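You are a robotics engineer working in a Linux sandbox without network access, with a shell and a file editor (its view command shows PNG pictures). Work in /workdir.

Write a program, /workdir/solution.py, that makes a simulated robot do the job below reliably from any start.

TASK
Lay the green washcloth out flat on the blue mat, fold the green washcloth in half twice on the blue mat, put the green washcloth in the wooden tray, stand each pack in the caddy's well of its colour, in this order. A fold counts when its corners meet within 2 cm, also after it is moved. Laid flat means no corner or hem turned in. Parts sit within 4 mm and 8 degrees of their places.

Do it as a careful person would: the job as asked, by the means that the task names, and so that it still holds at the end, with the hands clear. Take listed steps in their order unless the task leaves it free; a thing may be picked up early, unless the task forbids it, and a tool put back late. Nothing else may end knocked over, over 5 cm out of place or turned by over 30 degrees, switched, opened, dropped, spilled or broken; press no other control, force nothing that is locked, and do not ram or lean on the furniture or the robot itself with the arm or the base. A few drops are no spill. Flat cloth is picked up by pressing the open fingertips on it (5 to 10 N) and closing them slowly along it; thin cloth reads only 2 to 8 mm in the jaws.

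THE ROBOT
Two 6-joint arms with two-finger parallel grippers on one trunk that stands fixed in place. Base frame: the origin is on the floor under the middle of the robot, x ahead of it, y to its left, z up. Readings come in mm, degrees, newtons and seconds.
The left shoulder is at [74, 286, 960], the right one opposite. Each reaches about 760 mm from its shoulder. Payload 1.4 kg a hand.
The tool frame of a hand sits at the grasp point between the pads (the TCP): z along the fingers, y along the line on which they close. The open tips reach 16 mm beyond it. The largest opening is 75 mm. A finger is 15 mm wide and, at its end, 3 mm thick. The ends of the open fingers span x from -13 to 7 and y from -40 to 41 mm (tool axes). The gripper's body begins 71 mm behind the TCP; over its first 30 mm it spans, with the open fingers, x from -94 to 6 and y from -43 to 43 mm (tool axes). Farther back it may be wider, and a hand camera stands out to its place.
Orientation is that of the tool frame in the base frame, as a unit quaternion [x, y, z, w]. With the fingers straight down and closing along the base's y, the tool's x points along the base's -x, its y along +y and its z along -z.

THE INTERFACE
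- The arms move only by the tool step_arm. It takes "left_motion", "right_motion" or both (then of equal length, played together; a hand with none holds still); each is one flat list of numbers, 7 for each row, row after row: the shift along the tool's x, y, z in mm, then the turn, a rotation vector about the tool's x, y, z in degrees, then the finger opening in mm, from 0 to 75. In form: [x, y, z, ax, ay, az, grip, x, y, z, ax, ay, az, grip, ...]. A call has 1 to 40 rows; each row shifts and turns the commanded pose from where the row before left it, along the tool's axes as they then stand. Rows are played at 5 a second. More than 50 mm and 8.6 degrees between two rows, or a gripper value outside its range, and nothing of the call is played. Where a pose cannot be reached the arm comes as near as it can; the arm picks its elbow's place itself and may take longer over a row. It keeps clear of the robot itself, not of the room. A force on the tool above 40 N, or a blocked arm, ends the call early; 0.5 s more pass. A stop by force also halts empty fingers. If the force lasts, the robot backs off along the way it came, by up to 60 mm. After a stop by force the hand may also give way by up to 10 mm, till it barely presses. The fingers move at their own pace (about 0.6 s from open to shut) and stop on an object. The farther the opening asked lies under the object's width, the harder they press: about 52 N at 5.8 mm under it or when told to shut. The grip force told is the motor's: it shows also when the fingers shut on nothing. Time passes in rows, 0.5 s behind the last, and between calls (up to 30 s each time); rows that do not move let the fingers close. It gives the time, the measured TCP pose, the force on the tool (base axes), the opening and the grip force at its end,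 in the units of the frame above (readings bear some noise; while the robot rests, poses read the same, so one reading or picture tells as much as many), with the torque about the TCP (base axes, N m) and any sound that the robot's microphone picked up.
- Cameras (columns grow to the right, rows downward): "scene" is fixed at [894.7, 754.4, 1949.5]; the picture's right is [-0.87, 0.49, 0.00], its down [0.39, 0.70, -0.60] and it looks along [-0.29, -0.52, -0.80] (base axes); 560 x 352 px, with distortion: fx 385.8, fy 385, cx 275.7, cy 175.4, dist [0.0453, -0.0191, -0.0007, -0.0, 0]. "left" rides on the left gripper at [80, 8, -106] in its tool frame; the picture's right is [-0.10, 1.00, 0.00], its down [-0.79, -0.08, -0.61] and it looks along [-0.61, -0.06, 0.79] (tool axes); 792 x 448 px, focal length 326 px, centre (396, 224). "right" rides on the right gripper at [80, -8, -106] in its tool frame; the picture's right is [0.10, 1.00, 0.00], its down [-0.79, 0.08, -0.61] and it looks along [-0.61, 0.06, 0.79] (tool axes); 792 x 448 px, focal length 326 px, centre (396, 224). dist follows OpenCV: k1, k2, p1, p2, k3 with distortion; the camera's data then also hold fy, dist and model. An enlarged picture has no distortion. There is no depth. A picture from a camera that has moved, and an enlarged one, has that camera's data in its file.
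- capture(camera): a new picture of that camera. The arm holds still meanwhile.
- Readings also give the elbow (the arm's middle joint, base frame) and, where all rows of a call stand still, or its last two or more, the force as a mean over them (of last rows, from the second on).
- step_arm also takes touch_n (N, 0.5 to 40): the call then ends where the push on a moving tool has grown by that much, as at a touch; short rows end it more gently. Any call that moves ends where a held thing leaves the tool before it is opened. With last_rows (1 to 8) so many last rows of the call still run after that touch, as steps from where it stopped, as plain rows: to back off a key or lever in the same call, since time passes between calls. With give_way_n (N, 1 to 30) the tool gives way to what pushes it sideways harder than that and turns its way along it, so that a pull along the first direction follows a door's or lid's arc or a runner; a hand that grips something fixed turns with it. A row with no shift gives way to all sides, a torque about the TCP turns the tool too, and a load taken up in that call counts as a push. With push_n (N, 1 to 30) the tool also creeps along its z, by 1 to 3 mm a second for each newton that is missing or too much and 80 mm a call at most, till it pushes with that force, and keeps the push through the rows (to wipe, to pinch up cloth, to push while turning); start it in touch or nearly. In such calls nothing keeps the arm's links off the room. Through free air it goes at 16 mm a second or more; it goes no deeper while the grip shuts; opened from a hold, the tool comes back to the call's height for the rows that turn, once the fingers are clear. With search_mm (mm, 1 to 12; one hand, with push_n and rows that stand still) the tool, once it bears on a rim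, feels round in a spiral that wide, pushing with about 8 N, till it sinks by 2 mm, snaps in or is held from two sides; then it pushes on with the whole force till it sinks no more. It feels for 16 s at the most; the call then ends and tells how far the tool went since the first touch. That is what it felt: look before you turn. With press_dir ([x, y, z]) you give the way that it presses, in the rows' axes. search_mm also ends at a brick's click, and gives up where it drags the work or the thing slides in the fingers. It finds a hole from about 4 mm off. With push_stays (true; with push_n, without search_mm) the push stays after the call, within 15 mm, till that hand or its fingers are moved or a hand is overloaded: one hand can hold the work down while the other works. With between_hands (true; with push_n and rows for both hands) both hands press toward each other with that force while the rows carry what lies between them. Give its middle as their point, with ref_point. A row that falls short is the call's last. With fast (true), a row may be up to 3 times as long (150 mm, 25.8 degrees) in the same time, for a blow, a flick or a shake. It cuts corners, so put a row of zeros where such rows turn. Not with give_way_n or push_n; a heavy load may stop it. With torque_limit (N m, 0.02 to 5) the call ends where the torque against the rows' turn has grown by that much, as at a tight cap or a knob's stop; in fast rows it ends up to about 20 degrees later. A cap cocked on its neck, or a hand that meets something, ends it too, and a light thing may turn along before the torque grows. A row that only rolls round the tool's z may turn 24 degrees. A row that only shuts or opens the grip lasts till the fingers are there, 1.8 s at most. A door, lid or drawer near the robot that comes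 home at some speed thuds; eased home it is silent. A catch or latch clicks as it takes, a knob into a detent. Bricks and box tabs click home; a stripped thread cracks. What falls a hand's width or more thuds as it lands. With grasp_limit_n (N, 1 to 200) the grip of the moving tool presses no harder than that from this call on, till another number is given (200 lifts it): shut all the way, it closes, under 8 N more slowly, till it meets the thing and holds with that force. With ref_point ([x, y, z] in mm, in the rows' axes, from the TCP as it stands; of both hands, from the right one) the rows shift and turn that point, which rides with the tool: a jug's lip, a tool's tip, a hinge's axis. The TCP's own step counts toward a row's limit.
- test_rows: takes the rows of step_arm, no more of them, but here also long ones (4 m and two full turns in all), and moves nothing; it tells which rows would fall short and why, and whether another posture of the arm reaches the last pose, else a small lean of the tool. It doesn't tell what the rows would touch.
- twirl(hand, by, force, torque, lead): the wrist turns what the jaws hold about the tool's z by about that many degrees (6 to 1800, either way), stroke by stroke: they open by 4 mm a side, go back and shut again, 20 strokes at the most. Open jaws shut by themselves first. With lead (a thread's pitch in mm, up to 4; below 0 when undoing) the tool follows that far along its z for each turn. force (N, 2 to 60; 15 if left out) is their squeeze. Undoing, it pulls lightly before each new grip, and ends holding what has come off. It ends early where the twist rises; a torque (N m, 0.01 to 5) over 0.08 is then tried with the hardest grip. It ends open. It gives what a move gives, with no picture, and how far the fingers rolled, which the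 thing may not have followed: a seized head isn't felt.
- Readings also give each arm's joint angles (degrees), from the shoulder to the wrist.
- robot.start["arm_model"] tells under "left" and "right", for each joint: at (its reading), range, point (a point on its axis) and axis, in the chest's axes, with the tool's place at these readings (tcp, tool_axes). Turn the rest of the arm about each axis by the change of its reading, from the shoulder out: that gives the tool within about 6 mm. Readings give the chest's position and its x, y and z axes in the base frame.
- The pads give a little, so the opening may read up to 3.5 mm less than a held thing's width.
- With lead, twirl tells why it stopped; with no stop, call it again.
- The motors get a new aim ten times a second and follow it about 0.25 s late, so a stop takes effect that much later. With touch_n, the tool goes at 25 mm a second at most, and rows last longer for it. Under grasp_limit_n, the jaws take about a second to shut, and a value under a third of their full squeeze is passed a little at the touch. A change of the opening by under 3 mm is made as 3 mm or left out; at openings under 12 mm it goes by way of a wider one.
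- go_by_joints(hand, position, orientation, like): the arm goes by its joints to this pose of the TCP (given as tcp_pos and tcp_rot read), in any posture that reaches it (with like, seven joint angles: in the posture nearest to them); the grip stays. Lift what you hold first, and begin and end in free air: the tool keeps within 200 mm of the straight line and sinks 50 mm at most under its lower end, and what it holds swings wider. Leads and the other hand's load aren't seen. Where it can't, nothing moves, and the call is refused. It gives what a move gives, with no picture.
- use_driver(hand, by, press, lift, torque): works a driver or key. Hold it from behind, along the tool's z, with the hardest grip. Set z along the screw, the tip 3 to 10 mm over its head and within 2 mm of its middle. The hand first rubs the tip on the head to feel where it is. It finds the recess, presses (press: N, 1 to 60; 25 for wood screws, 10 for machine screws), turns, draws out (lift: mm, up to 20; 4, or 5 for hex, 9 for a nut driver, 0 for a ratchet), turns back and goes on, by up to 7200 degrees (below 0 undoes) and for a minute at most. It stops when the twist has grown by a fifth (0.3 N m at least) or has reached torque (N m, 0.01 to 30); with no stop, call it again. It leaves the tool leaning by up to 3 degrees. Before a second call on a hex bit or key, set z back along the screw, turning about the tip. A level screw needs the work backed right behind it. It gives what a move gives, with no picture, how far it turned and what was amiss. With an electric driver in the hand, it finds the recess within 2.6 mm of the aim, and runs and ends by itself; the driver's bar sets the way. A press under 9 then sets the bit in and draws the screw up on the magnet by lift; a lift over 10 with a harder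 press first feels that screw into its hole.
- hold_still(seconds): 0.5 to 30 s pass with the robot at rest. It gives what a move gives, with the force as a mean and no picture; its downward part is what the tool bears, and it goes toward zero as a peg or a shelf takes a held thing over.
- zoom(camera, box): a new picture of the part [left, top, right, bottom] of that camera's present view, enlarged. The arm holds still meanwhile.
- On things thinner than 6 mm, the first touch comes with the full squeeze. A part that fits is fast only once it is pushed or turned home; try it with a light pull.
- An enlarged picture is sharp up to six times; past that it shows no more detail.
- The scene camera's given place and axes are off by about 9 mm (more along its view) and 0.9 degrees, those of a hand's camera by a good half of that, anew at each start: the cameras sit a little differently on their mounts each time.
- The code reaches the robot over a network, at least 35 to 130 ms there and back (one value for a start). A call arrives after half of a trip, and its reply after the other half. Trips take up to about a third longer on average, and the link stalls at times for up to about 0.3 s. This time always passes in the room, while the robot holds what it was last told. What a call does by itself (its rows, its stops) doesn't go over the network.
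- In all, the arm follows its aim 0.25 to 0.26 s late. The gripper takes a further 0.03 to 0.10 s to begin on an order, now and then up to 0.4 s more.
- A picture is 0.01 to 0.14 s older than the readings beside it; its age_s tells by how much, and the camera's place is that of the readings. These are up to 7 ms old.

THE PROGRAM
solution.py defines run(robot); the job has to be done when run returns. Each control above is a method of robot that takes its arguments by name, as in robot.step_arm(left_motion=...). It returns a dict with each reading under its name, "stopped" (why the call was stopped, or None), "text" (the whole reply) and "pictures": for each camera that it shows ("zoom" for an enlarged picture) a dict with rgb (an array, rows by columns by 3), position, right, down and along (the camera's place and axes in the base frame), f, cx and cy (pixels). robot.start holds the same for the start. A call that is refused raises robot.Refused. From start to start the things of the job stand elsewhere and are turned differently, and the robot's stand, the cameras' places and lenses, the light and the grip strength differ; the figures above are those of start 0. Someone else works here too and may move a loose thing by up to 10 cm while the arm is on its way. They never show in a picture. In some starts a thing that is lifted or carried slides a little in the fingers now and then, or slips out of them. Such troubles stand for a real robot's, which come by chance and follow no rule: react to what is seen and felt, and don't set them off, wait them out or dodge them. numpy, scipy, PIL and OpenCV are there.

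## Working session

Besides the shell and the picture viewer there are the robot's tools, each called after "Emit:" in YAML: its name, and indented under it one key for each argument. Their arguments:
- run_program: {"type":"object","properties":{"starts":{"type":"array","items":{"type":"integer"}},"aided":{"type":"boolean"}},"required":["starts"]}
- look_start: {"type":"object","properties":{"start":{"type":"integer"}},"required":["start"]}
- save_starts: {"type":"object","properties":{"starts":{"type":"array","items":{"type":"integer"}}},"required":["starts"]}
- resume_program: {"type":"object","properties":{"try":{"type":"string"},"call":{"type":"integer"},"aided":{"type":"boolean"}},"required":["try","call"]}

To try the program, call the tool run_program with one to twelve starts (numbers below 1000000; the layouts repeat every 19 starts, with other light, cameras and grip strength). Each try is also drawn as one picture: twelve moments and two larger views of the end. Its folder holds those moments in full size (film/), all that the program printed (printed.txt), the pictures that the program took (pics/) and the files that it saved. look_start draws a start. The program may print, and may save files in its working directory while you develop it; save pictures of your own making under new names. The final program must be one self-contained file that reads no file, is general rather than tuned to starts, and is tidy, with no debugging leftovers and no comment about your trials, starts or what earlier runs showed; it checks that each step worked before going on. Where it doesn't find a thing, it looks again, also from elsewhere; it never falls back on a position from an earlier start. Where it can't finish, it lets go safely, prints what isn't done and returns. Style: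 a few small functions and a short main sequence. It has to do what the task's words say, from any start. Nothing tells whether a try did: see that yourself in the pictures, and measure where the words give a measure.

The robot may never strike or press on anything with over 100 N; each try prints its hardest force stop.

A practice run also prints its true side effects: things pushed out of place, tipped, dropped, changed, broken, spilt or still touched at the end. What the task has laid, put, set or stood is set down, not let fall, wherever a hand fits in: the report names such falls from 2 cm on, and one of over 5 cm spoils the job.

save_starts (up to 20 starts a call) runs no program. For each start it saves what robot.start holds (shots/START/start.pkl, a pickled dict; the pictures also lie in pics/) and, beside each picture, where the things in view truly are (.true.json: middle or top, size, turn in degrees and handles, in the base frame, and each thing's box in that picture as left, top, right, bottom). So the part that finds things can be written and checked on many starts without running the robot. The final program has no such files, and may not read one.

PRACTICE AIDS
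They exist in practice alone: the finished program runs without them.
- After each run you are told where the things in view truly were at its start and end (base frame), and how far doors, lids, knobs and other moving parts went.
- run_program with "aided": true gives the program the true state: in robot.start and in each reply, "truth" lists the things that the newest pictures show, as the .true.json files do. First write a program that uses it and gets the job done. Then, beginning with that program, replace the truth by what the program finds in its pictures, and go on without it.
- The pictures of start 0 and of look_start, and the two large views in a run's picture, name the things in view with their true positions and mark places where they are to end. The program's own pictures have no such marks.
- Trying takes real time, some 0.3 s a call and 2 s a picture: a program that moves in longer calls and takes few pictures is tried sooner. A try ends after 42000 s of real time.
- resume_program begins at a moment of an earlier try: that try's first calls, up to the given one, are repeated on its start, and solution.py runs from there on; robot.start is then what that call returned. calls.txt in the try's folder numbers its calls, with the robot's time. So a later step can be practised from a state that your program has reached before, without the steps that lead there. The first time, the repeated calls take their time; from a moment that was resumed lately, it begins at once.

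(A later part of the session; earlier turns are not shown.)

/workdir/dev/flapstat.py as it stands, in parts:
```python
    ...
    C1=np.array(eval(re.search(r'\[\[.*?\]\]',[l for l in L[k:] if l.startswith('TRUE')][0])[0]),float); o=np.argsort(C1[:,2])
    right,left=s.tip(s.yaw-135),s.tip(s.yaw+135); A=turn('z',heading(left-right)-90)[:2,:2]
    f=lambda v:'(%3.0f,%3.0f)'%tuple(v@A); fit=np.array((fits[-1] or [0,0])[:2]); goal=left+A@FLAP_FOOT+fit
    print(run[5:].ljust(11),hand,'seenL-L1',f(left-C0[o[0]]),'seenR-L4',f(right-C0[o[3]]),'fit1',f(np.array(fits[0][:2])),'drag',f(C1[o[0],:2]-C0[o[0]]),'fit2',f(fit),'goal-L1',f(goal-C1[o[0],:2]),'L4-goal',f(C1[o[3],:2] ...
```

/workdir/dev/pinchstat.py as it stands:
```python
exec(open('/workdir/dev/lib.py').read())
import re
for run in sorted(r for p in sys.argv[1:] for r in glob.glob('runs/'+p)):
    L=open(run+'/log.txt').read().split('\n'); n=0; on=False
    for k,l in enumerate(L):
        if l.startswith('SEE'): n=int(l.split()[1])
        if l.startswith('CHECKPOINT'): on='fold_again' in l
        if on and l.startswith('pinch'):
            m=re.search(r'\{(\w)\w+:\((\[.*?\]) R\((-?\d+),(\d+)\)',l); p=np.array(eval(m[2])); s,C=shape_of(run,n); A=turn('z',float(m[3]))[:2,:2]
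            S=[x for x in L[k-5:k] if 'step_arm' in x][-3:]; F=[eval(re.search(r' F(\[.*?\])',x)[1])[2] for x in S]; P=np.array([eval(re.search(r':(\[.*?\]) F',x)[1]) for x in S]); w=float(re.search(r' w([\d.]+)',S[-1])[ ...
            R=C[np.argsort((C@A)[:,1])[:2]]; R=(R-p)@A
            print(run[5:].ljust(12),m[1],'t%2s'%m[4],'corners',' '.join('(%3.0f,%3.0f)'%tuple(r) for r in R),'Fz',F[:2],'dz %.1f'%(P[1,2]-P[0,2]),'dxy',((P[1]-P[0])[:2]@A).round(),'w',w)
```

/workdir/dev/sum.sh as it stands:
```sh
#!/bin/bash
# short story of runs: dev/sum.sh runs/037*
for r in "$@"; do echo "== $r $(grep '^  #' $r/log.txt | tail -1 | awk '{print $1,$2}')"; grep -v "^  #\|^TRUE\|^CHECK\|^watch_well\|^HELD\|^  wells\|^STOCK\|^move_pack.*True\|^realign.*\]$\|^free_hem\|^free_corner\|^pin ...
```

Emit:
run_program:
  starts: [7,0,3,14,9,6,12,4]
  aided: true

```text
start 7: the program ran to its end; ended at 776 s after 481 calls; force stops 0; side effects: none; picture: runs/064_start7/film.png
truly, at the start (base frame, mm): green washcloth middle [468.0, 354.0, 755.0], its own corners [[539.0, 348.0, 761.0], [537.0, 283.0, 745.0], [476.0, 233.0, 745.0], [353.0, 431.0, 745.0]], 45% lying open; blue mat top [528.0, 0.0, 741.0], turned -90.0 degrees; towel basket top [681.0, 336.0, 745.0], turned -76.0 degrees; baby shampoo bottle middle [350.0, -275.0, 795.0], turned -99.0 degrees; hair rinse bottle middle [361.0, -427.0, 790.0], turned 9.0 degrees; curl spray can middle [450.0, -422.0, 792.0], turned 77.0 degrees; hair butter jar middle [446.0, -221.0, 767.0], turned -83.0 degrees; scalp oil bottle middle [453.0, -281.0, 775.0], turned 92.0 degrees; hair foam bottle middle [588.0, -463.0, 782.0], turned 94.0 degrees; white hair wash caddy middle [588.0, -310.0, 755.0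], turned -90.0 degrees
truly, at the end (base frame, mm): green washcloth middle [682.0, 339.0, 757.0], its own corners [[615.0, 387.0, 753.0], [613.0, 382.0, 748.0], [594.0, 365.0, 759.0], [597.0, 381.0, 757.0]], 28% lying open; blue mat top [528.0, 0.0, 741.0], turned -90.0 degrees; towel basket top [681.0, 336.0, 745.0], turned -76.0 degrees; baby shampoo bottle middle [625.0, -247.0, 800.0], turned -98.0 degrees; hair rinse bottle middle [623.0, -312.0, 795.0], turned 31.0 degrees; curl spray can middle [624.0, -376.0, 797.0], turned 88.0 degrees; hair butter jar middle [559.0, -246.0, 772.0], turned -78.0 degrees; scalp oil bottle middle [556.0, -310.0, 780.0], turned 133.0 degrees; hair foam bottle middle [555.0, -375.0, 787.0], turned 88.0 degrees; white hair wash caddy middle [584.0, -310.0, 755.0], turned -91.0 degrees; yellow toddler t-shirt middle [547.0, 641.0, 760.0], its own corners (two of the hem, then the upper outer ends) [[502.0, 663.0, 741.0], [534.0, 659.0, 742.0], [485.0, 672.0, 743.0], [577.0, 588.0, 741.0]], the middle of its top edge [554.0, 711.0, 742.0], 28% lying open
done

start 0: the program ran to its end; ended at 640 s after 356 calls; force stops 0; side effects: none; picture: runs/064_start0/film.png
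truly, at the start (base frame, mm): green washcloth middle [509.0, 242.0, 756.0], its own corners [[581.0, 235.0, 762.0], [576.0, 175.0, 744.0], [522.0, 122.0, 750.0], [416.0, 325.0, 744.0]], 42% lying open; blue mat top [578.0, -100.0, 741.0], turned -90.0 degrees; towel basket top [782.0, 207.0, 745.0], turned -103.0 degrees; baby shampoo bottle middle [371.0, -461.0, 795.0], turned 174.0 degrees; hair rinse bottle middle [669.0, -570.0, 790.0], turned -144.0 degrees; curl spray can middle [480.0, -338.0, 792.0], turned 32.0 degrees; hair butter jar middle [407.0, -554.0, 767.0], turned -141.0 degrees; scalp oil bottle middle [413.0, -333.0, 775.0], turned -147.0 degrees; hair foam bottle middle [460.0, -412.0, 782.0], turned -41.0 degrees
truly, at the end (base frame, mm): green washcloth middle [766.0, 211.0, 759.0], its own corners [[686.0, 176.0, 750.0], [697.0, 169.0, 748.0], [697.0, 172.0, 766.0], [693.0, 170.0, 760.0]], 27% lying open; blue mat top [578.0, -100.0, 741.0], turned -90.0 degrees; towel basket top [782.0, 207.0, 745.0], turned -103.0 degrees; baby shampoo bottle middle [677.0, -347.0, 800.0], turned -163.0 degrees; hair rinse bottle middle [679.0, -410.0, 795.0], turned -131.0 degrees; curl spray can middle [679.0, -475.0, 797.0], turned 22.0 degrees; hair butter jar middle [610.0, -347.0, 772.0], turned -110.0 degrees; scalp oil bottle middle [610.0, -411.0, 780.0], turned -152.0 degrees; hair foam bottle middle [609.0, -473.0, 787.0], turned -44.0 degrees; yellow toddler t-shirt middle [597.0, 541.0, 760.0], its own corners (two of the hem, then the upper outer ends) [[552.0, 563.0, 741.0], [584.0, 559.0, 742.0], [535.0, 572.0, 743.0], [627.0, 488.0, 741.0]], the middle of its top edge [604.0, 611.0, 742.0], 28% lying open; white hair wash caddy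 middle [638.0, -410.0, 755.0], turned -90.0 degrees
done

start 3: the program ran to its end; ended at 576 s after 352 calls; force stops 0; side effects: none; picture: runs/064_start3/film.png
truly, at the start (base frame, mm): green washcloth middle [453.0, 415.0, 755.0], its own corners [[533.0, 416.0, 765.0], [523.0, 341.0, 743.0], [454.0, 293.0, 743.0], [347.0, 500.0, 744.0]], 46% lying open; blue mat top [528.0, 50.0, 741.0], turned -90.0 degrees; towel basket top [742.0, 369.0, 745.0], turned -102.0 degrees; baby shampoo bottle middle [441.0, -255.0, 795.0], turned -49.0 degrees; hair rinse bottle middle [472.0, -399.0, 790.0], turned 119.0 degrees; curl spray can middle [412.0, -330.0, 792.0], turned 169.0 degrees; hair butter jar middle [332.0, -356.0, 767.0], turned -20.0 degrees; scalp oil bottle middle [394.0, -392.0, 775.0], turned -177.0 degrees; hair foam bottle middle [351.0, -229.0, 782.0], turned 165.0 degrees; white hair wash caddy middle [588.0, -260.0, 755.0], turned -90.0 degrees
truly, at the end (base frame, mm): green washcloth middle [747.0, 362.0, 759.0], its own corners [[668.0, 325.0, 755.0], [670.0, 324.0, 749.0], [679.0, 323.0, 766.0], [668.0, 326.0, 762.0]], 25% lying open; blue mat top [528.0, 50.0, 741.0], turned -90.0 degrees; towel basket top [742.0, 369.0, 745.0], turned -102.0 degrees; baby shampoo bottle middle [629.0, -197.0, 800.0], turned -60.0 degrees; hair rinse bottle middle [627.0, -261.0, 795.0], turned 136.0 degrees; curl spray can middle [629.0, -324.0, 797.0], turned 172.0 degrees; hair butter jar middle [561.0, -195.0, 772.0], turned 2.0 degrees; scalp oil bottle middle [560.0, -261.0, 780.0], turned -158.0 degrees; hair foam bottle middle [561.0, -325.0, 787.0], turned 149.0 degrees; white hair wash caddy middle [588.0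, -260.0, 755.0], turned -90.0 degrees
done

start 14: the program ran to its end; ended at 710 s after 417 calls; force stops 1, the hardest at 43 N; side effects: none; picture: runs/064_start14/film.png
truly, at the start (base frame, mm): green washcloth middle [460.0, 364.0, 755.0], its own corners [[539.0, 356.0, 746.0], [523.0, 292.0, 745.0], [381.0, 232.0, 743.0], [373.0, 481.0, 743.0]], 51% lying open; blue mat top [528.0, 0.0, 741.0], turned -90.0 degrees; towel basket top [735.0, 336.0, 745.0], turned -90.0 degrees; baby shampoo bottle middle [432.0, -367.0, 795.0], turned 134.0 degrees; hair rinse bottle middle [328.0, -250.0, 790.0], turned 162.0 degrees; curl spray can middle [328.0, -404.0, 792.0], turned 132.0 degrees; hair butter jar middle [384.0, -467.0, 767.0], turned 10.0 degrees; scalp oil bottle middle [412.0, -236.0, 775.0], turned -150.0 degrees; hair foam bottle middle [364.0, -343.0, 782.0], turned 71.0 degrees; white hair wash caddy middle [588.0, -310.0, 755.0], turned -90.0 degrees
truly, at the end (base frame, mm): green washcloth middle [733.0, 336.0, 759.0], its own corners [[671.0, 278.0, 756.0], [662.0, 278.0, 750.0], [680.0, 283.0, 768.0], [664.0, 280.0, 763.0]], 26% lying open; blue mat top [528.0, 0.0, 741.0], turned -90.0 degrees; towel basket top [735.0, 336.0, 745.0], turned -90.0 degrees; baby shampoo bottle middle [626.0, -246.0, 800.0], turned 150.0 degrees; hair rinse bottle middle [627.0, -309.0, 795.0], turned 153.0 degrees; curl spray can middle [625.0, -373.0, 797.0], turned 146.0 degrees; hair butter jar middle [558.0, -247.0, 772.0], turned 44.0 degrees; scalp oil bottle middle [559.0, -311.0, 780.0], turned -162.0 degrees; hair foam bottle middle [557.0, -375.0, 787.0], turned 72.0 degrees; white hair wash caddy middle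 [587.0, -310.0, 755.0], turned -90.0 degrees; yellow toddler t-shirt middle [547.0, 641.0, 760.0], its own corners (two of the hem, then the upper outer ends) [[502.0, 663.0, 741.0], [534.0, 659.0, 742.0], [485.0, 672.0, 743.0], [577.0, 588.0, 741.0]], the middle of its top edge [554.0, 711.0, 742.0], 28% lying open
done

start 9: the program ran to its end; ended at 771 s after 455 calls; force stops 0; side effects: none; picture: runs/064_start9/film.png
truly, at the start (base frame, mm): green washcloth middle [489.0, 192.0, 754.0], its own corners [[566.0, 170.0, 747.0], [550.0, 104.0, 743.0], [408.0, 71.0, 743.0], [411.0, 319.0, 744.0]], 52% lying open; blue mat top [578.0, -150.0, 741.0], turned -90.0 degrees; towel basket top [755.0, 177.0, 745.0], turned -114.0 degrees; baby shampoo bottle middle [409.0, -637.0, 795.0], turned 147.0 degrees; hair rinse bottle middle [527.0, -533.0, 790.0], turned -137.0 degrees; curl spray can middle [450.0, -504.0, 792.0], turned -86.0 degrees; hair butter jar middle [479.0, -626.0, 767.0], turned -103.0 degrees; scalp oil bottle middle [505.0, -476.0, 775.0], turned 17.0 degrees; hair foam bottle middle [430.0, -416.0, 782.0], turned 100.0 degrees
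truly, at the end (base frame, mm): green washcloth middle [750.0, 168.0, 760.0], its own corners [[669.0, 134.0, 759.0], [677.0, 135.0, 751.0], [670.0, 139.0, 770.0], [664.0, 145.0, 760.0]], 25% lying open; blue mat top [578.0, -150.0, 741.0], turned -90.0 degrees; towel basket top [755.0, 177.0, 745.0], turned -114.0 degrees; baby shampoo bottle middle [673.0, -397.0, 800.0], turned -163.0 degrees; hair rinse bottle middle [674.0, -460.0, 795.0], turned -125.0 degrees; curl spray can middle [673.0, -522.0, 797.0], turned -94.0 degrees; hair butter jar middle [605.0, -394.0, 772.0], turned -59.0 degrees; scalp oil bottle middle [606.0, -458.0, 780.0], turned 23.0 degrees; hair foam bottle middle [604.0, -522.0, 787.0], turned 95.0 degrees; yellow toddler t-shirt middle [597.0, 491.0, 760.0], its own corners (two of the hem, then the upper outer ends) [[552.0, 513.0, 741.0], [584.0, 509.0, 742.0], [535.0, 522.0, 743.0], [627.0, 438.0, 741.0]], the middle of its top edge [604.0, 561.0, 742.0], 28% lying open; white hair wash caddy middle [634.0, -459.0, 755.0], turned -90.0 degrees
done

start 6: the program ran to its end; ended at 820 s after 501 calls; force stops 0; side effects: none; picture: runs/064_start6/film.png
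truly, at the start (base frame, mm): green washcloth middle [443.0, 364.0, 758.0], its own corners [[514.0, 386.0, 766.0], [520.0, 307.0, 743.0], [511.0, 275.0, 747.0], [333.0, 421.0, 763.0]], 36% lying open; blue mat top [528.0, 0.0, 741.0], turned -90.0 degrees; towel basket top [672.0, 320.0, 745.0], turned -95.0 degrees; baby shampoo bottle middle [361.0, -239.0, 795.0], turned -172.0 degrees; hair rinse bottle middle [416.0, -341.0, 790.0], turned 156.0 degrees; curl spray can middle [398.0, -420.0, 792.0], turned 79.0 degrees; hair butter jar middle [459.0, -262.0, 767.0], turned -33.0 degrees; scalp oil bottle middle [352.0, -480.0, 775.0], turned -24.0 degrees; hair foam bottle middle [563.0, -464.0, 782.0], turned -120.0 degrees; white hair wash caddy middle [588.0, -310.0, 755.0], turned -90.0 degrees
truly, at the end (base frame, mm): green washcloth middle [675.0, 319.0, 763.0], its own corners [[607.0, 284.0, 755.0], [599.0, 277.0, 779.0], [594.0, 285.0, 768.0], [611.0, 277.0, 763.0]], 24% lying open; blue mat top [528.0, 0.0, 741.0], turned -90.0 degrees; towel basket top [672.0, 320.0, 745.0], turned -95.0 degrees; baby shampoo bottle middle [627.0, -246.0, 800.0], turned 167.0 degrees; hair rinse bottle middle [628.0, -309.0, 795.0], turned 163.0 degrees; curl spray can middle [628.0, -375.0, 797.0], turned 90.0 degrees; hair butter jar middle [561.0, -245.0, 772.0], turned -32.0 degrees; scalp oil bottle middle [560.0, -311.0, 780.0], turned 67.0 degrees; hair foam bottle middle [560.0, -376.0, 787.0], turned -126.0 degrees; white hair wash caddy middle [588.0, -310.0, 755.0], turned -90.0 degrees; yellow toddler t-shirt middle [547.0, 641.0, 760.0], its own corners (two of the hem, then the upper outer ends) [[502.0, 663.0, 741.0], [534.0, 659.0, 742.0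], [485.0, 672.0, 743.0], [577.0, 588.0, 741.0]], the middle of its top edge [554.0, 711.0, 742.0], 28% lying open
done

start 12: the program ran to its end; ended at 711 s after 402 calls; force stops 0; side effects: none; picture: runs/064_start12/film.png
truly, at the start (base frame, mm): green washcloth middle [384.0, 308.0, 757.0], its own corners [[472.0, 336.0, 752.0], [465.0, 249.0, 743.0], [446.0, 216.0, 756.0], [267.0, 372.0, 749.0]], 40% lying open; blue mat top [478.0, -50.0, 741.0], turned -90.0 degrees; towel basket top [685.0, 274.0, 745.0], turned -113.0 degrees; baby shampoo bottle middle [338.0, -337.0, 795.0], turned -120.0 degrees; hair rinse bottle middle [298.0, -413.0, 790.0], turned 119.0 degrees; curl spray can middle [398.0, -412.0, 792.0], turned -117.0 degrees; hair butter jar middle [367.0, -525.0, 767.0], turned 151.0 degrees; scalp oil bottle middle [333.0, -276.0, 775.0], turned 106.0 degrees; hair foam bottle middle [527.0, -518.0, 782.0], turned 109.0 degrees; white hair wash caddy middle [538.0, -360.0, 755.0], turned -90.0 degrees
truly, at the end (base frame, mm): green washcloth middle [690.0, 268.0, 760.0], its own corners [[607.0, 241.0, 763.0], [616.0, 236.0, 750.0], [619.0, 221.0, 765.0], [610.0, 235.0, 766.0]], 26% lying open; blue mat top [478.0, -50.0, 741.0], turned -90.0 degrees; towel basket top [685.0, 274.0, 745.0], turned -113.0 degrees; baby shampoo bottle middle [577.0, -295.0, 800.0], turned -112.0 degrees; hair rinse bottle middle [577.0, -359.0, 795.0], turned 138.0 degrees; curl spray can middle [577.0, -424.0, 797.0], turned -110.0 degrees; hair butter jar middle [508.0, -296.0, 772.0], turned -172.0 degrees; scalp oil bottle middle [510.0, -360.0, 780.0], turned 93.0 degrees; hair foam bottle middle [508.0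, -423.0, 787.0], turned 119.0 degrees; white hair wash caddy middle [538.0, -360.0, 755.0], turned -90.0 degrees; yellow toddler t-shirt middle [497.0, 592.0, 760.0], its own corners (two of the hem, then the upper outer ends) [[452.0, 613.0, 741.0], [484.0, 609.0, 742.0], [435.0, 622.0, 743.0], [527.0, 538.0, 741.0]], the middle of its top edge [504.0, 661.0, 742.0], 28% lying open
done

start 4: the program ran to its end; ended at 675 s after 371 calls; force stops 0; side effects: none; picture: runs/064_start4/film.png
truly, at the start (base frame, mm): green washcloth middle [311.0, 382.0, 754.0], its own corners [[390.0, 372.0, 749.0], [376.0, 309.0, 745.0], [231.0, 248.0, 743.0], [214.0, 500.0, 743.0]], 53% lying open; blue mat top [428.0, 0.0, 741.0], turned -90.0 degrees; towel basket top [646.0, 323.0, 745.0], turned -84.0 degrees; baby shampoo bottle middle [354.0, -324.0, 795.0], turned 28.0 degrees; hair rinse bottle middle [363.0, -250.0, 790.0], turned 83.0 degrees; curl spray can middle [242.0, -270.0, 792.0], turned 23.0 degrees; hair butter jar middle [413.0, -450.0, 767.0], turned 179.0 degrees; scalp oil bottle middle [248.0, -325.0, 775.0], turned -3.0 degrees; hair foam bottle middle [249.0, -433.0, 782.0], turned 61.0 degrees; white hair wash caddy middle [488.0, -310.0, 755.0], turned -90.0 degrees; wooden tray middle [646.0, 323.0, 760.0], turned -84.0 degrees
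truly, at the end (base frame, mm): green washcloth middle [639.0, 323.0, 761.0], its own corners [[582.0, 375.0, 751.0], [560.0, 352.0, 754.0], [566.0, 376.0, 756.0], [569.0, 363.0, 748.0]], 25% lying open; blue mat top [428.0, 0.0, 741.0], turned -90.0 degrees; towel basket top [646.0, 323.0, 745.0], turned -84.0 degrees; baby shampoo bottle middle [527.0, -247.0, 800.0], turned 39.0 degrees; hair rinse bottle middle [529.0, -311.0, 795.0], turned 57.0 degrees; curl spray can middle [528.0, -375.0, 797.0], turned -25.0 degrees; hair butter jar middle [461.0, -245.0, 772.0], turned -91.0 degrees; scalp oil bottle middle [460.0, -311.0, 780.0], turned 32.0 degrees; hair foam bottle middle [459.0, -373.0, 787.0], turned 87.0 degrees; white hair wash caddy middle [488.0, -310.0, 755.0], turned -90.0 degrees; yellow toddler t-shirt middle [447.0, 642.0, 760.0], its own corners (two of the hem, then the upper outer ends) [[402.0, 663.0, 741.0], [434.0, 659.0, 742.0], [385.0, 672.0, 743.0], [477.0, 588.0, 741.0]], the middle of its top edge [454.0, 711.0, 742.0], 28% lying open; wooden tray middle [646.0, 323.0, 760.0], turned -84.0 degrees
done
```

```bash
cd /workdir; W=100 dev/sum.sh runs/064* | grep -v "^take_hem.*True\|^    fold\|^    into" | sed 's/ v[0-9] lack.*\] / /'; python3 dev/foldstat.py '064*'
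```

```text
== runs/064_start0 #356 t=640.4
SEE 1 S([516.2, 224.8] [194.0, 217.9] yaw 0.0 a 0.47 u 0) v2 lack 65.0 fill 0.719 [762.0, 744.0, 750
drag (left ([515.6, 134.5] R(-51,3)) ([574.2, -149.6, 783.1] R(-50,51))) -> True
SEE 2 S([567.6, 2.3] [284.1, 256.7] yaw -39.3 a 0.87 u 0) v2 lack 73.6 fill 0.770 [744.0, 745.0, 757
SEE 3 S([523.1, -84.3] [262.6, 257.6] yaw -1.0 a 0.99 u 0) v2 lack 34.4 fill 0.940 [750.0, 744.0, 74
SEE 4 S([520.1, -71.7] [257.0, 257.8] yaw 1.4 a 0.99 u 0) v2 lack 9.0 fill 0.962 [747.0, 744.0, 744.
SEE 5 S([494.1, -74.7] [135.9, 268.3] yaw -0.5 a 0.52 u 0) v2 lack 16.9 fill 0.928 [752.0, 751.0, 74
slide (S([494.1, -74.7] [135.9, 268.3] yaw -0.5 a 0.52 u 0) [522.1, -71.1] 30.50) -> True
fold_again  -> False
SEE 6 S([518.6, -71.2] [134.5, 271.8] yaw 24.4 a 0.51 u 0) v2 lack 19.2 fill 0.903 [751.0, 751.0, 74
SEE 7 S([488.4, -16.6] [131.7, 134.5] yaw 28.5 a 0.26 u 0) v2 lack 8.4 fill 0.932 [752.0, 750.0, 764
SEE 8 S([791.3, 211.5] [135.7, 138.3] yaw -12.9 a 0.27 u 0) v2 lack 12.8 fill 0.937 [750.0, 748.0, 7
VERDICT spread 13 y1/0 t2/0 p2/0 o1/0 g1/0 r1/0
== runs/064_start12 #402 t=711.0
SEE 1 S([386.7, 303.0] [202.1, 206.7] yaw 14.6 a 0.43 u 0) v2 lack 70.0 fill 0.672 [752.0, 743.0, 75
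drag (left ([430.6, 223.1] R(-25,0)) ([534.4, -70.9, 784.8] R(-68,36))) -> True
SEE 2 S([496.4, 83.8] [268.7, 260.4] yaw -30.0 a 0.84 u 0) v3 lack 96.4 fill 0.775 [744.0, 745.0, 74
SEE 3 S([422.1, -29.6] [262.4, 256.3] yaw -2.5 a 1.00 u 0) v2 lack 10.3 fill 0.958 [748.0, 745.0, 74
SEE 4 S([382.7, -22.0] [131.8, 265.4] yaw -4.3 a 0.51 u 0) v3 lack 9.6 fill 0.941 [753.0, 745.0, 744
set_down ((left)) -> False
fold_again  -> False
SEE 5 S([381.1, -32.2] [131.2, 266.4] yaw -3.6 a 0.51 u 0) v3 lack 9.2 fill 0.945 [753.0, 745.0, 744
slide (S([381.1, -32.2] [131.2, 266.4] yaw -3.6 a 0.51 u 0) [417.9, -21.7] -26.39) -> True
fold_again  -> False
SEE 6 S([411.8, -23.4] [130.0, 266.7] yaw -26.7 a 0.51 u 0) v3 lack 10.4 fill 0.946 [753.0, 745.0, 7
SEE 7 S([441.7, 27.8] [137.4, 138.0] yaw -28.0 a 0.27 u 0) v2 lack 13.8 fill 0.909 [753.0, 745.0, 76
SEE 8 S([702.5, 271.1] [150.7, 142.7] yaw -15.8 a 0.29 u 0) v2 lack 27.4 fill 0.856 [763.0, 750.0, 7
VERDICT spread 23 y1/0 t1/0 p0/0 o1/0 g0/0 r1/0
== runs/064_start14 #417 t=709.7
SEE 1 S([439.0, 351.6] [208.0, 245.0] yaw -6.6 a 0.53 u 0) v4 lack 79.8 fill 0.677 [746.0, 745.0, 74
drag (right ([379.7, 256.9] R(74,39)) ([524.9, -115.4, 784.0] R(-260,0))) -> True
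SEE 2 S([518.6, 38.5] [272.5, 257.1] yaw -39.1 a 0.84 u 0) v2 lack 87.2 fill 0.773 [743.0, 744.0, 75
SEE 3 S([467.3, 2.0] [259.6, 256.2] yaw -1.5 a 0.98 u 0) v3 lack 8.5 fill 0.956 [744.0, 744.0, 744.0
SEE 4 S([426.8, 12.5] [130.2, 262.5] yaw 0.1 a 0.51 u 0) v4 lack 9.0 fill 0.954 [750.0, 745.0, 744.0
SEE 5 S([425.1, 61.6] [132.3, 136.6] yaw 1.9 a 0.26 u 0) v4 lack 11.8 fill 0.922 [751.0, 746.0, 765.
SEE 6 S([733.0, 346.7] [147.1, 136.6] yaw -4.7 a 0.29 u 0) v2 lack 11.6 fill 0.922 [756.0, 750.0, 76
VERDICT spread 19 y0/0 t1/0 p1/0 o1/0 g1/0 r1/0
  #149 t=280.9 rt=6.1 step_arm 13  stops so far: 1, the hardest at 43 N stopped in row 5 (left hand): the force on the tool passed its limit at 43 N (
== runs/064_start3 #352 t=576.4
SEE 1 S([470.0, 402.4] [202.0, 219.9] yaw 5.7 a 0.50 u 0) v2 lack 55.0 fill 0.732 [765.0, 743.0, 743
drag (left ([466.0, 313.1] R(-69,0)) ([542.0, -63.7, 784.8] R(-81,36))) -> True
SEE 2 S([557.2, 84.9] [277.2, 256.5] yaw -44.4 a 0.82 u 0) v3 lack 88.8 fill 0.744 [743.0, 745.0, 75
SEE 3 S([480.1, 44.3] [257.3, 256.9] yaw 0.6 a 0.98 u 0) v2 lack 8.4 fill 0.961 [751.0, 744.0, 744.0
SEE 4 S([450.5, 57.9] [130.3, 264.1] yaw -4.8 a 0.50 u 0) v1 lack 10.6 fill 0.940 [758.0, 745.0, 746
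SEE 5 S([455.5, 112.8] [138.3, 129.5] yaw -1.8 a 0.25 u 0) v2 lack 15.5 fill 0.905 [755.0, 745.0, 76
SEE 6 S([777.5, 366.8] [146.0, 143.2] yaw -18.7 a 0.29 u 0) v2 lack 21.6 fill 0.897 [755.0, 749.0, 7
VERDICT spread 11 y2/0 t1/0 p2/0 o1/0 g1/0 r1/0
== runs/064_start4 #371 t=675.1
SEE 1 S([293.7, 371.9] [214.5, 248.7] yaw -4.6 a 0.58 u 0) v3 lack 76.0 fill 0.703 [749.0, 745.0, 74
drag (left ([376.4, 338.5] R(-26,0)) ([536.0, -20.1, 785.2] R(-58,27))) -> True
SEE 2 S([515.9, 99.5] [242.7, 253.4] yaw -32.6 a 0.67 u 0) v3 lack 83.8 fill 0.703 [748.0, 744.0, 74
drag (right ([370.0, 63.6] R(16,0)) ([329.8, -86.3, 784.0] R(45,0))) -> True
SEE 3 S([450.8, 2.8] [253.1, 259.1] yaw -7.0 a 0.75 u 0) v2 lack 75.0 fill 0.741 [774.0, 744.0, 751.
SEE 4 S([410.9, 13.7] [257.4, 255.7] yaw 3.8 a 0.98 u 0) v2 lack 10.0 fill 0.961 [744.0, 744.0, 745.
SEE 5 S([407.4, 4.8] [133.1, 259.7] yaw 6.5 a 0.50 u 0) v2 lack 10.6 fill 0.931 [744.0, 747.0, 752.0
slide (S([407.4, 4.8] [133.1, 259.7] yaw 6.5 a 0.50 u 0) [319.8, 31.7] -6.51) -> True
fold_again  -> False
SEE 6 S([327.6, 31.4] [131.5, 261.0] yaw -1.5 a 0.50 u 0) v2 lack 8.5 fill 0.948 [744.0, 747.0, 752.
SEE 7 S([324.8, 89.8] [132.1, 137.9] yaw 0.0 a 0.27 u 0) v2 lack 12.4 fill 0.940 [744.0, 764.0, 764.
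SEE 8 S([631.9, 326.1] [140.1, 146.7] yaw 16.1 a 0.27 u 0) v2 lack 26.5 fill 0.854 [751.0, 754.0, 75
VERDICT spread 32 y1/0 t2/0 p1/0 o1/0 g1/0 r1/0
== runs/064_start6 #501 t=820.1
SEE 1 S([444.3, 358.4] [184.4, 208.1] yaw 21.2 a 0.40 u 0) v2 lack 56.3 fill 0.675 [766.0, 743.0, 74
drag (left ([488.2, 282.6] R(-32,0)) ([522.2, -113.3, 784.8] R(-77,36))) -> True
SEE 2 S([486.9, 29.0] [273.9, 258.8] yaw -42.8 a 0.79 u 0) v2 lack 83.1 fill 0.719 [747.0, 746.0, 75
SEE 3 S([457.7, -0.1] [259.2, 262.5] yaw 1.3 a 1.01 u 0) v3 lack 12.3 fill 0.955 [746.0, 744.0, 745.
fold_once  -> False
SEE 4 S([462.1, 9.5] [257.3, 260.1] yaw 0.1 a 1.00 u 0) v3 lack 7.0 fill 0.962 [744.0, 744.0, 744.0,
SEE 5 S([447.8, -7.3] [131.6, 265.0] yaw -4.0 a 0.51 u 0) v1 lack 9.9 fill 0.947 [744.0, 746.0, 750.
slide (S([447.8, -7.3] [131.6, 265.0] yaw -4.0 a 0.51 u 0) [424.4, 37.6] -5.99) -> True
fold_again  -> False
SEE 6 S([430.7, 37.8] [132.7, 257.0] yaw -11.0 a 0.51 u 0) v4 lack 5.5 fill 0.958 [744.0, 746.0, 750
SEE 7 S([442.5, 103.9] [138.2, 138.2] yaw -7.6 a 0.27 u 0) v2 lack 12.0 fill 0.918 [744.0, 758.0, 75
SEE 8 S([678.0, 311.5] [137.8, 145.2] yaw -14.2 a 0.27 u 0) v2 lack 16.3 fill 0.861 [755.0, 779.0, 7
VERDICT spread 19 y0/0 t1/0 p1/0 o1/0 g1/0 r2/0
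== runs/064_start7 #481 t=776.4
SEE 1 S([476.7, 336.8] [202.4, 222.3] yaw 9.3 a 0.51 u 0) v1 lack 55.8 fill 0.728 [761.0, 745.0, 745
drag (left ([476.3, 245.6] R(-64,0)) ([530.4, -56.4, 784.8] R(-82,36))) -> True
SEE 2 S([533.6, 98.0] [282.6, 258.8] yaw -40.5 a 0.86 u 0) v2 lack 78.2 fill 0.761 [744.0, 744.0, 76
SEE 3 S([475.3, 3.5] [261.9, 253.3] yaw -2.4 a 0.99 u 0) v3 lack 11.3 fill 0.965 [744.0, 744.0, 745.
SEE 4 S([449.7, 0.6] [130.0, 268.6] yaw 0.0 a 0.50 u 0) v1 lack 14.1 fill 0.933 [752.0, 747.0, 744.0
slide (S([449.7, 0.6] [130.0, 268.6] yaw 0.0 a 0.50 u 0) [431.7, 34.3] -10.00) -> True
fold_again  -> False
SEE 5 S([435.8, 28.7] [132.0, 264.3] yaw -9.7 a 0.51 u 0) v1 lack 9.8 fill 0.951 [751.0, 746.0, 744.
set_down ((left)) -> False
fold_again  -> False
SEE 6 S([434.7, 21.0] [131.5, 263.1] yaw -8.4 a 0.51 u 0) v1 lack 12.3 fill 0.954 [751.0, 747.0, 744
SEE 7 S([438.9, 82.0] [143.1, 135.3] yaw -3.5 a 0.28 u 0) v2 lack 16.4 fill 0.923 [749.0, 745.0, 762
SEE 8 S([699.2, 331.6] [149.9, 142.4] yaw 18.4 a 0.30 u 0) v2 lack 13.6 fill 0.916 [753.0, 748.0, 75
move_pack ((yellow teal purple orange green red) orange 63.00 ([450.6, -227.8, 788.0] R(10,21)) ([55
VERDICT spread 30 y0/0 t1/0 p2/0 o2/0 g0/0 r1/0
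== runs/064_start9 #455 t=770.6
SEE 1 S([464.6, 188.2] [205.4, 248.6] yaw -6.2 a 0.56 u 0) v2 lack 51.9 fill 0.705 [747.0, 743.0, 74
drag (right ([400.7, 92.0] R(74,12)) ([597.7, -265.1, 785.0] R(-254,12))) -> True
SEE 2 S([572.5, -113.4] [279.9, 254.8] yaw -35.0 a 0.84 u 0) v2 lack 75.2 fill 0.761 [743.0, 744.0, 
SEE 3 S([508.7, -128.9] [263.2, 258.8] yaw -2.3 a 0.99 u 0) v2 lack 34.1 fill 0.942 [744.0, 745.0, 7
SEE 4 S([511.3, -126.2] [263.7, 256.6] yaw -2.0 a 0.99 u 0) v2 lack 23.1 fill 0.948 [744.0, 744.0, 7
SEE 5 S([512.1, -128.3] [260.9, 258.0] yaw 0.0 a 1.00 u 0) v2 lack 9.7 fill 0.958 [744.0, 744.0, 744
SEE 6 S([469.0, -137.3] [134.8, 274.4] yaw 1.2 a 0.53 u 0) v2 lack 21.9 fill 0.922 [752.0, 746.0, 74
slide (S([469.0, -137.3] [134.8, 274.4] yaw 1.2 a 0.53 u 0) [508.6, -120.3] 28.81) -> True
fold_again  -> False
SEE 7 S([506.6, -121.0] [132.2, 274.1] yaw 27.3 a 0.51 u 0) v2 lack 22.4 fill 0.916 [752.0, 746.0, 7
SEE 8 S([474.7, -61.8] [139.5, 137.6] yaw 27.0 a 0.27 u 0) v2 lack 13.1 fill 0.912 [753.0, 747.0, 76
SEE 9 S([752.1, 169.7] [146.1, 138.4] yaw -24.1 a 0.29 u 0) v2 lack 15.2 fill 0.911 [759.0, 751.0, 7
VERDICT spread 16 y2/0 t1/0 p1/0 o1/0 g1/0 r1/0
064_start0   f1 L(  7,  5) R( -3, 11) | 2-1(  7,  6) 3-4( -3,  7) 4-1(  0,-13) sp 20 | tray 13 dz 18
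064_start12  f1 L(  1, -4) R( -4, 10) | 2-1(  2, -2) 3-4(  8, 16) 4-1( -1,-11) sp 18 | tray 23 dz 16
064_start14  f1 L(  0,  0) R( -8, 10) | 2-1(  2,  3) 3-4( -5, 18) 4-1( 13,-11) sp 19 | tray 19 dz 18
064_start3   f1 L(  1, -2) R( -6,  9) | 2-1(  0,  0) 3-4( -4, 11) 4-1(  2,-10) sp 12 | tray 11 dz 17
064_start4   f1 L( -5, -6) R( -1,  5) | 2-1( -8, -7) 3-4( 10, 21) 4-1(-11,-15) sp 23 | tray 31 dz 8
064_start6   f1 L( -2, -2) R( -3, 10) | 2-1( -3,  0) 3-4(  1,  8) 4-1(  7, 18) sp 28 | tray 19 dz 24
064_start7   f1 L(  1,  3) R( -4, 11) | 2-1(  3,  3) 3-4(  3, 17) 4-1(-15,-14) sp 25 | tray 30 dz 11
064_start9   f1 L(  1, -2) R( -2,  8) | 2-1(  1,  0) 3-4(  4, 12) 4-1( 10,  0) sp 18 | tray 17 dz 19
mean [ 0.5 -0.9 -3.7  9.2  0.5  0.4  1.8 13.8  0.6 -7.  20.4]
sd   [ 3.1  3.4  2.1  1.9  4.2  3.6  5.2  4.7  9.1 10.4  4.7]
```

```bash
cd /workdir; sed -i 's/s.tip(s.yaw-135),s.tip/s.tip(s.yaw-115),s.tip/; s/goal=left+A@FLAP_FOOT+fit/goal=left+A@(FLAP_FOOT+[0,3 if hand=="l" else -3])+fit/' dev/flapstat.py; python3 dev/pinchstat.py '064*'; python3 dev/flapstat.py '064*'; grep -B7 -A6 "^  #149 " runs/064_start14/log.txt | cut -c1-260
```

```text
064_start0   r t11 corners (-53,-18) (-56, -8) Fz [7.5, 4.0] dz 4.7 dxy [ 7. 17.] w 6.8
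064_start12  l t25 corners (-53,-17) (-56, -7) Fz [4.9, 2.7] dz 5.4 dxy [ 6. 15.] w 5.2
064_start12  l t17 corners (-51,-20) (-51,-14) Fz [6.4, 2.7] dz 2.1 dxy [ 8. 18.] w 7.0
064_start14  l t25 corners (-54,-13) (-62, -3) Fz [7.0, 2.4] dz 4.3 dxy [ 6. 14.] w 6.1
064_start3   l t17 corners (-56,-16) (-61, -8) Fz [6.7, 3.5] dz 4.7 dxy [ 8. 13.] w 7.4
064_start4   l t 8 corners (-52,-17) (-52,-13) Fz [6.7, 3.4] dz 5.3 dxy [ 3. 14.] w 7.4
064_start6   l t14 corners (-53,-15) (-57, -5) Fz [7.2, 2.6] dz 2.0 dxy [ 6. 16.] w 7.6
064_start7   l t19 corners (-49,-20) (-54, -9) Fz [4.8, 2.4] dz 1.7 dxy [ 3. 17.] w 4.3
064_start7   l t22 corners (-51,-21) (-59,-15) Fz [4.4, 1.4] dz 1.7 dxy [ 5. 15.] w 7.0
064_start9   r t11 corners (-52,-20) (-54,-11) Fz [7.9, 2.7] dz 4.2 dxy [ 8. 17.] w 7.3
064_start0  r seenL-L1 (  2, -6) seenR-L4 (  4,  2) fit1 ( -1, -2) drag ( -8,-14) fit2 ( -5, -3) goal-L1 ( 56,-32) L4-goal (-57, 19) L3-goal (-59, 26) 4-1 ( -1,-13)
064_start12 l seenL-L1 (  1,  0) seenR-L4 (  2,  5) fit1 ( -1, -2) drag ( -2, -6) fit2 (  0, -9) goal-L1 ( 55,-33) L4-goal (-56, 22) L3-goal (-49, 38) 4-1 ( -1,-12)
064_start14 l seenL-L1 ( -0, -1) seenR-L4 (  1,  3) fit1 (  3, -6) drag ( -7,-16) fit2 (  4,-15) goal-L1 ( 63,-31) L4-goal (-50, 19) L3-goal (-55, 37) 4-1 ( 13,-11)
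064_start3  l seenL-L1 (  1, -0) seenR-L4 (  5,  4) fit1 (  0, -5) drag ( -6, -8) fit2 ( -1,-10) goal-L1 ( 58,-33) L4-goal (-56, 23) L3-goal (-60, 34) 4-1 (  3,-10)
064_start4  l seenL-L1 ( -7,-10) seenR-L4 (  3, -4) fit1 ( -0, -0) drag ( -4,-12) fit2 (  5,-10) goal-L1 ( 55,-40) L4-goal (-56, 45) L3-goal (-67, 24) 4-1 ( -1,  6)
064_start6  l seenL-L1 ( -1, -3) seenR-L4 (  2,  1) fit1 (  1, -3) drag (-10,-20) fit2 (  2, -7) goal-L1 ( 63,-21) L4-goal (-56, 39) L3-goal (-54, 46) 4-1 (  7, 17)
064_start7  l seenL-L1 (  4,  6) seenR-L4 ( -1,  4) fit1 (  2,  0) drag (  0, -7) fit2 ( -3,-11) goal-L1 ( 53,-29) L4-goal (-68, 16) L3-goal (-65, 33) 4-1 (-15,-13)
064_start9  r seenL-L1 (  3, -1) seenR-L4 (  4,  4) fit1 ( -2, -1) drag ( -7,-13) fit2 ( -3, -8) goal-L1 ( 58,-33) L4-goal (-49, 32) L3-goal (-44, 45) 4-1 ( 10, -1)
  #143 t=270.0 rt=0.5 capture  {'camera': 'left'}
  #144 t=273.7 rt=2.1 step_arm 13  l:[373.6, 109.8, 835.1] F[0.5, -0.1, -0.1] w72.0
  #145 t=273.7 rt=0.5 capture  {'camera': 'left'}
realign (S([425.1, 61.6] [132.3, 136.6] yaw 1.9 a 0.26 u 0) [362.3, 126.9] 100) -> [-5.0, -5.5, 2.9]
  #146 t=275.5 rt=1.1 step_arm 5  l:[367.7, 105.6, 785.4] F[-1.6, 1.5, 1.0] w72.0
  #147 t=277.0 rt=0.9 step_arm 4  l:[372.2, 102.8, 784.5] F[0.9, -0.1, 0.0] w72.0
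  #148 t=278.7 rt=3.2 step_arm 5  l:[368.4, 103.8, 762.0] F[-10.5, 7.1, 23.3] w71.7
  #149 t=280.9 rt=6.1 step_arm 13  l:[371.6, 103.1, 763.6] F[-1.0, 0.5, 5.0] w40.6 stops so far: 1, the hardest at 43 N stopped in row 5 (left hand): the force on the tool passed its limit at 43 N (the readings are from after the stop); the commanded pose is n
  #150 t=283.0 rt=8.4 step_arm 3  l:[372.5, 102.4, 764.3] F[0.0, 0.1, 0.1] w7.7 stops so far: 1, the hardest at 43 N
  #151 t=284.1 rt=4.2 step_arm 2  l:[373.8, 100.8, 771.4] F[-0.4, -0.1, -1.4] w7.7 stops so far: 1, the hardest at 43 N
pinch ({left:([373.3, 106.4] R(-43,39))} None) -> True
  #152 t=287.3 rt=14.8 step_arm 13  l:[405.9, 74.9, 939.0] F[-0.2, 0.3, -0.7] w7.7 stops so far: 1, the hardest at 43 N
  #153 t=288.2 rt=4.0 go_by_joints  {'hand': 'left', 'position': [411.10254896539556, 74.18196045156414, 950.7035503069808], 'orientation': [0.31819097354751064, 0.8750981313280088, -0.1435692674501518, 0.33517999693141176]} stops so far: 1, the hardest at 43 
  #154 t=294.3 rt=23.7 step_arm 27  l:[733.0, 371.5, 964.8] F[-4.5, -0.5, 0.0] w6.7 stops so far: 1, the hardest at 43 N
```

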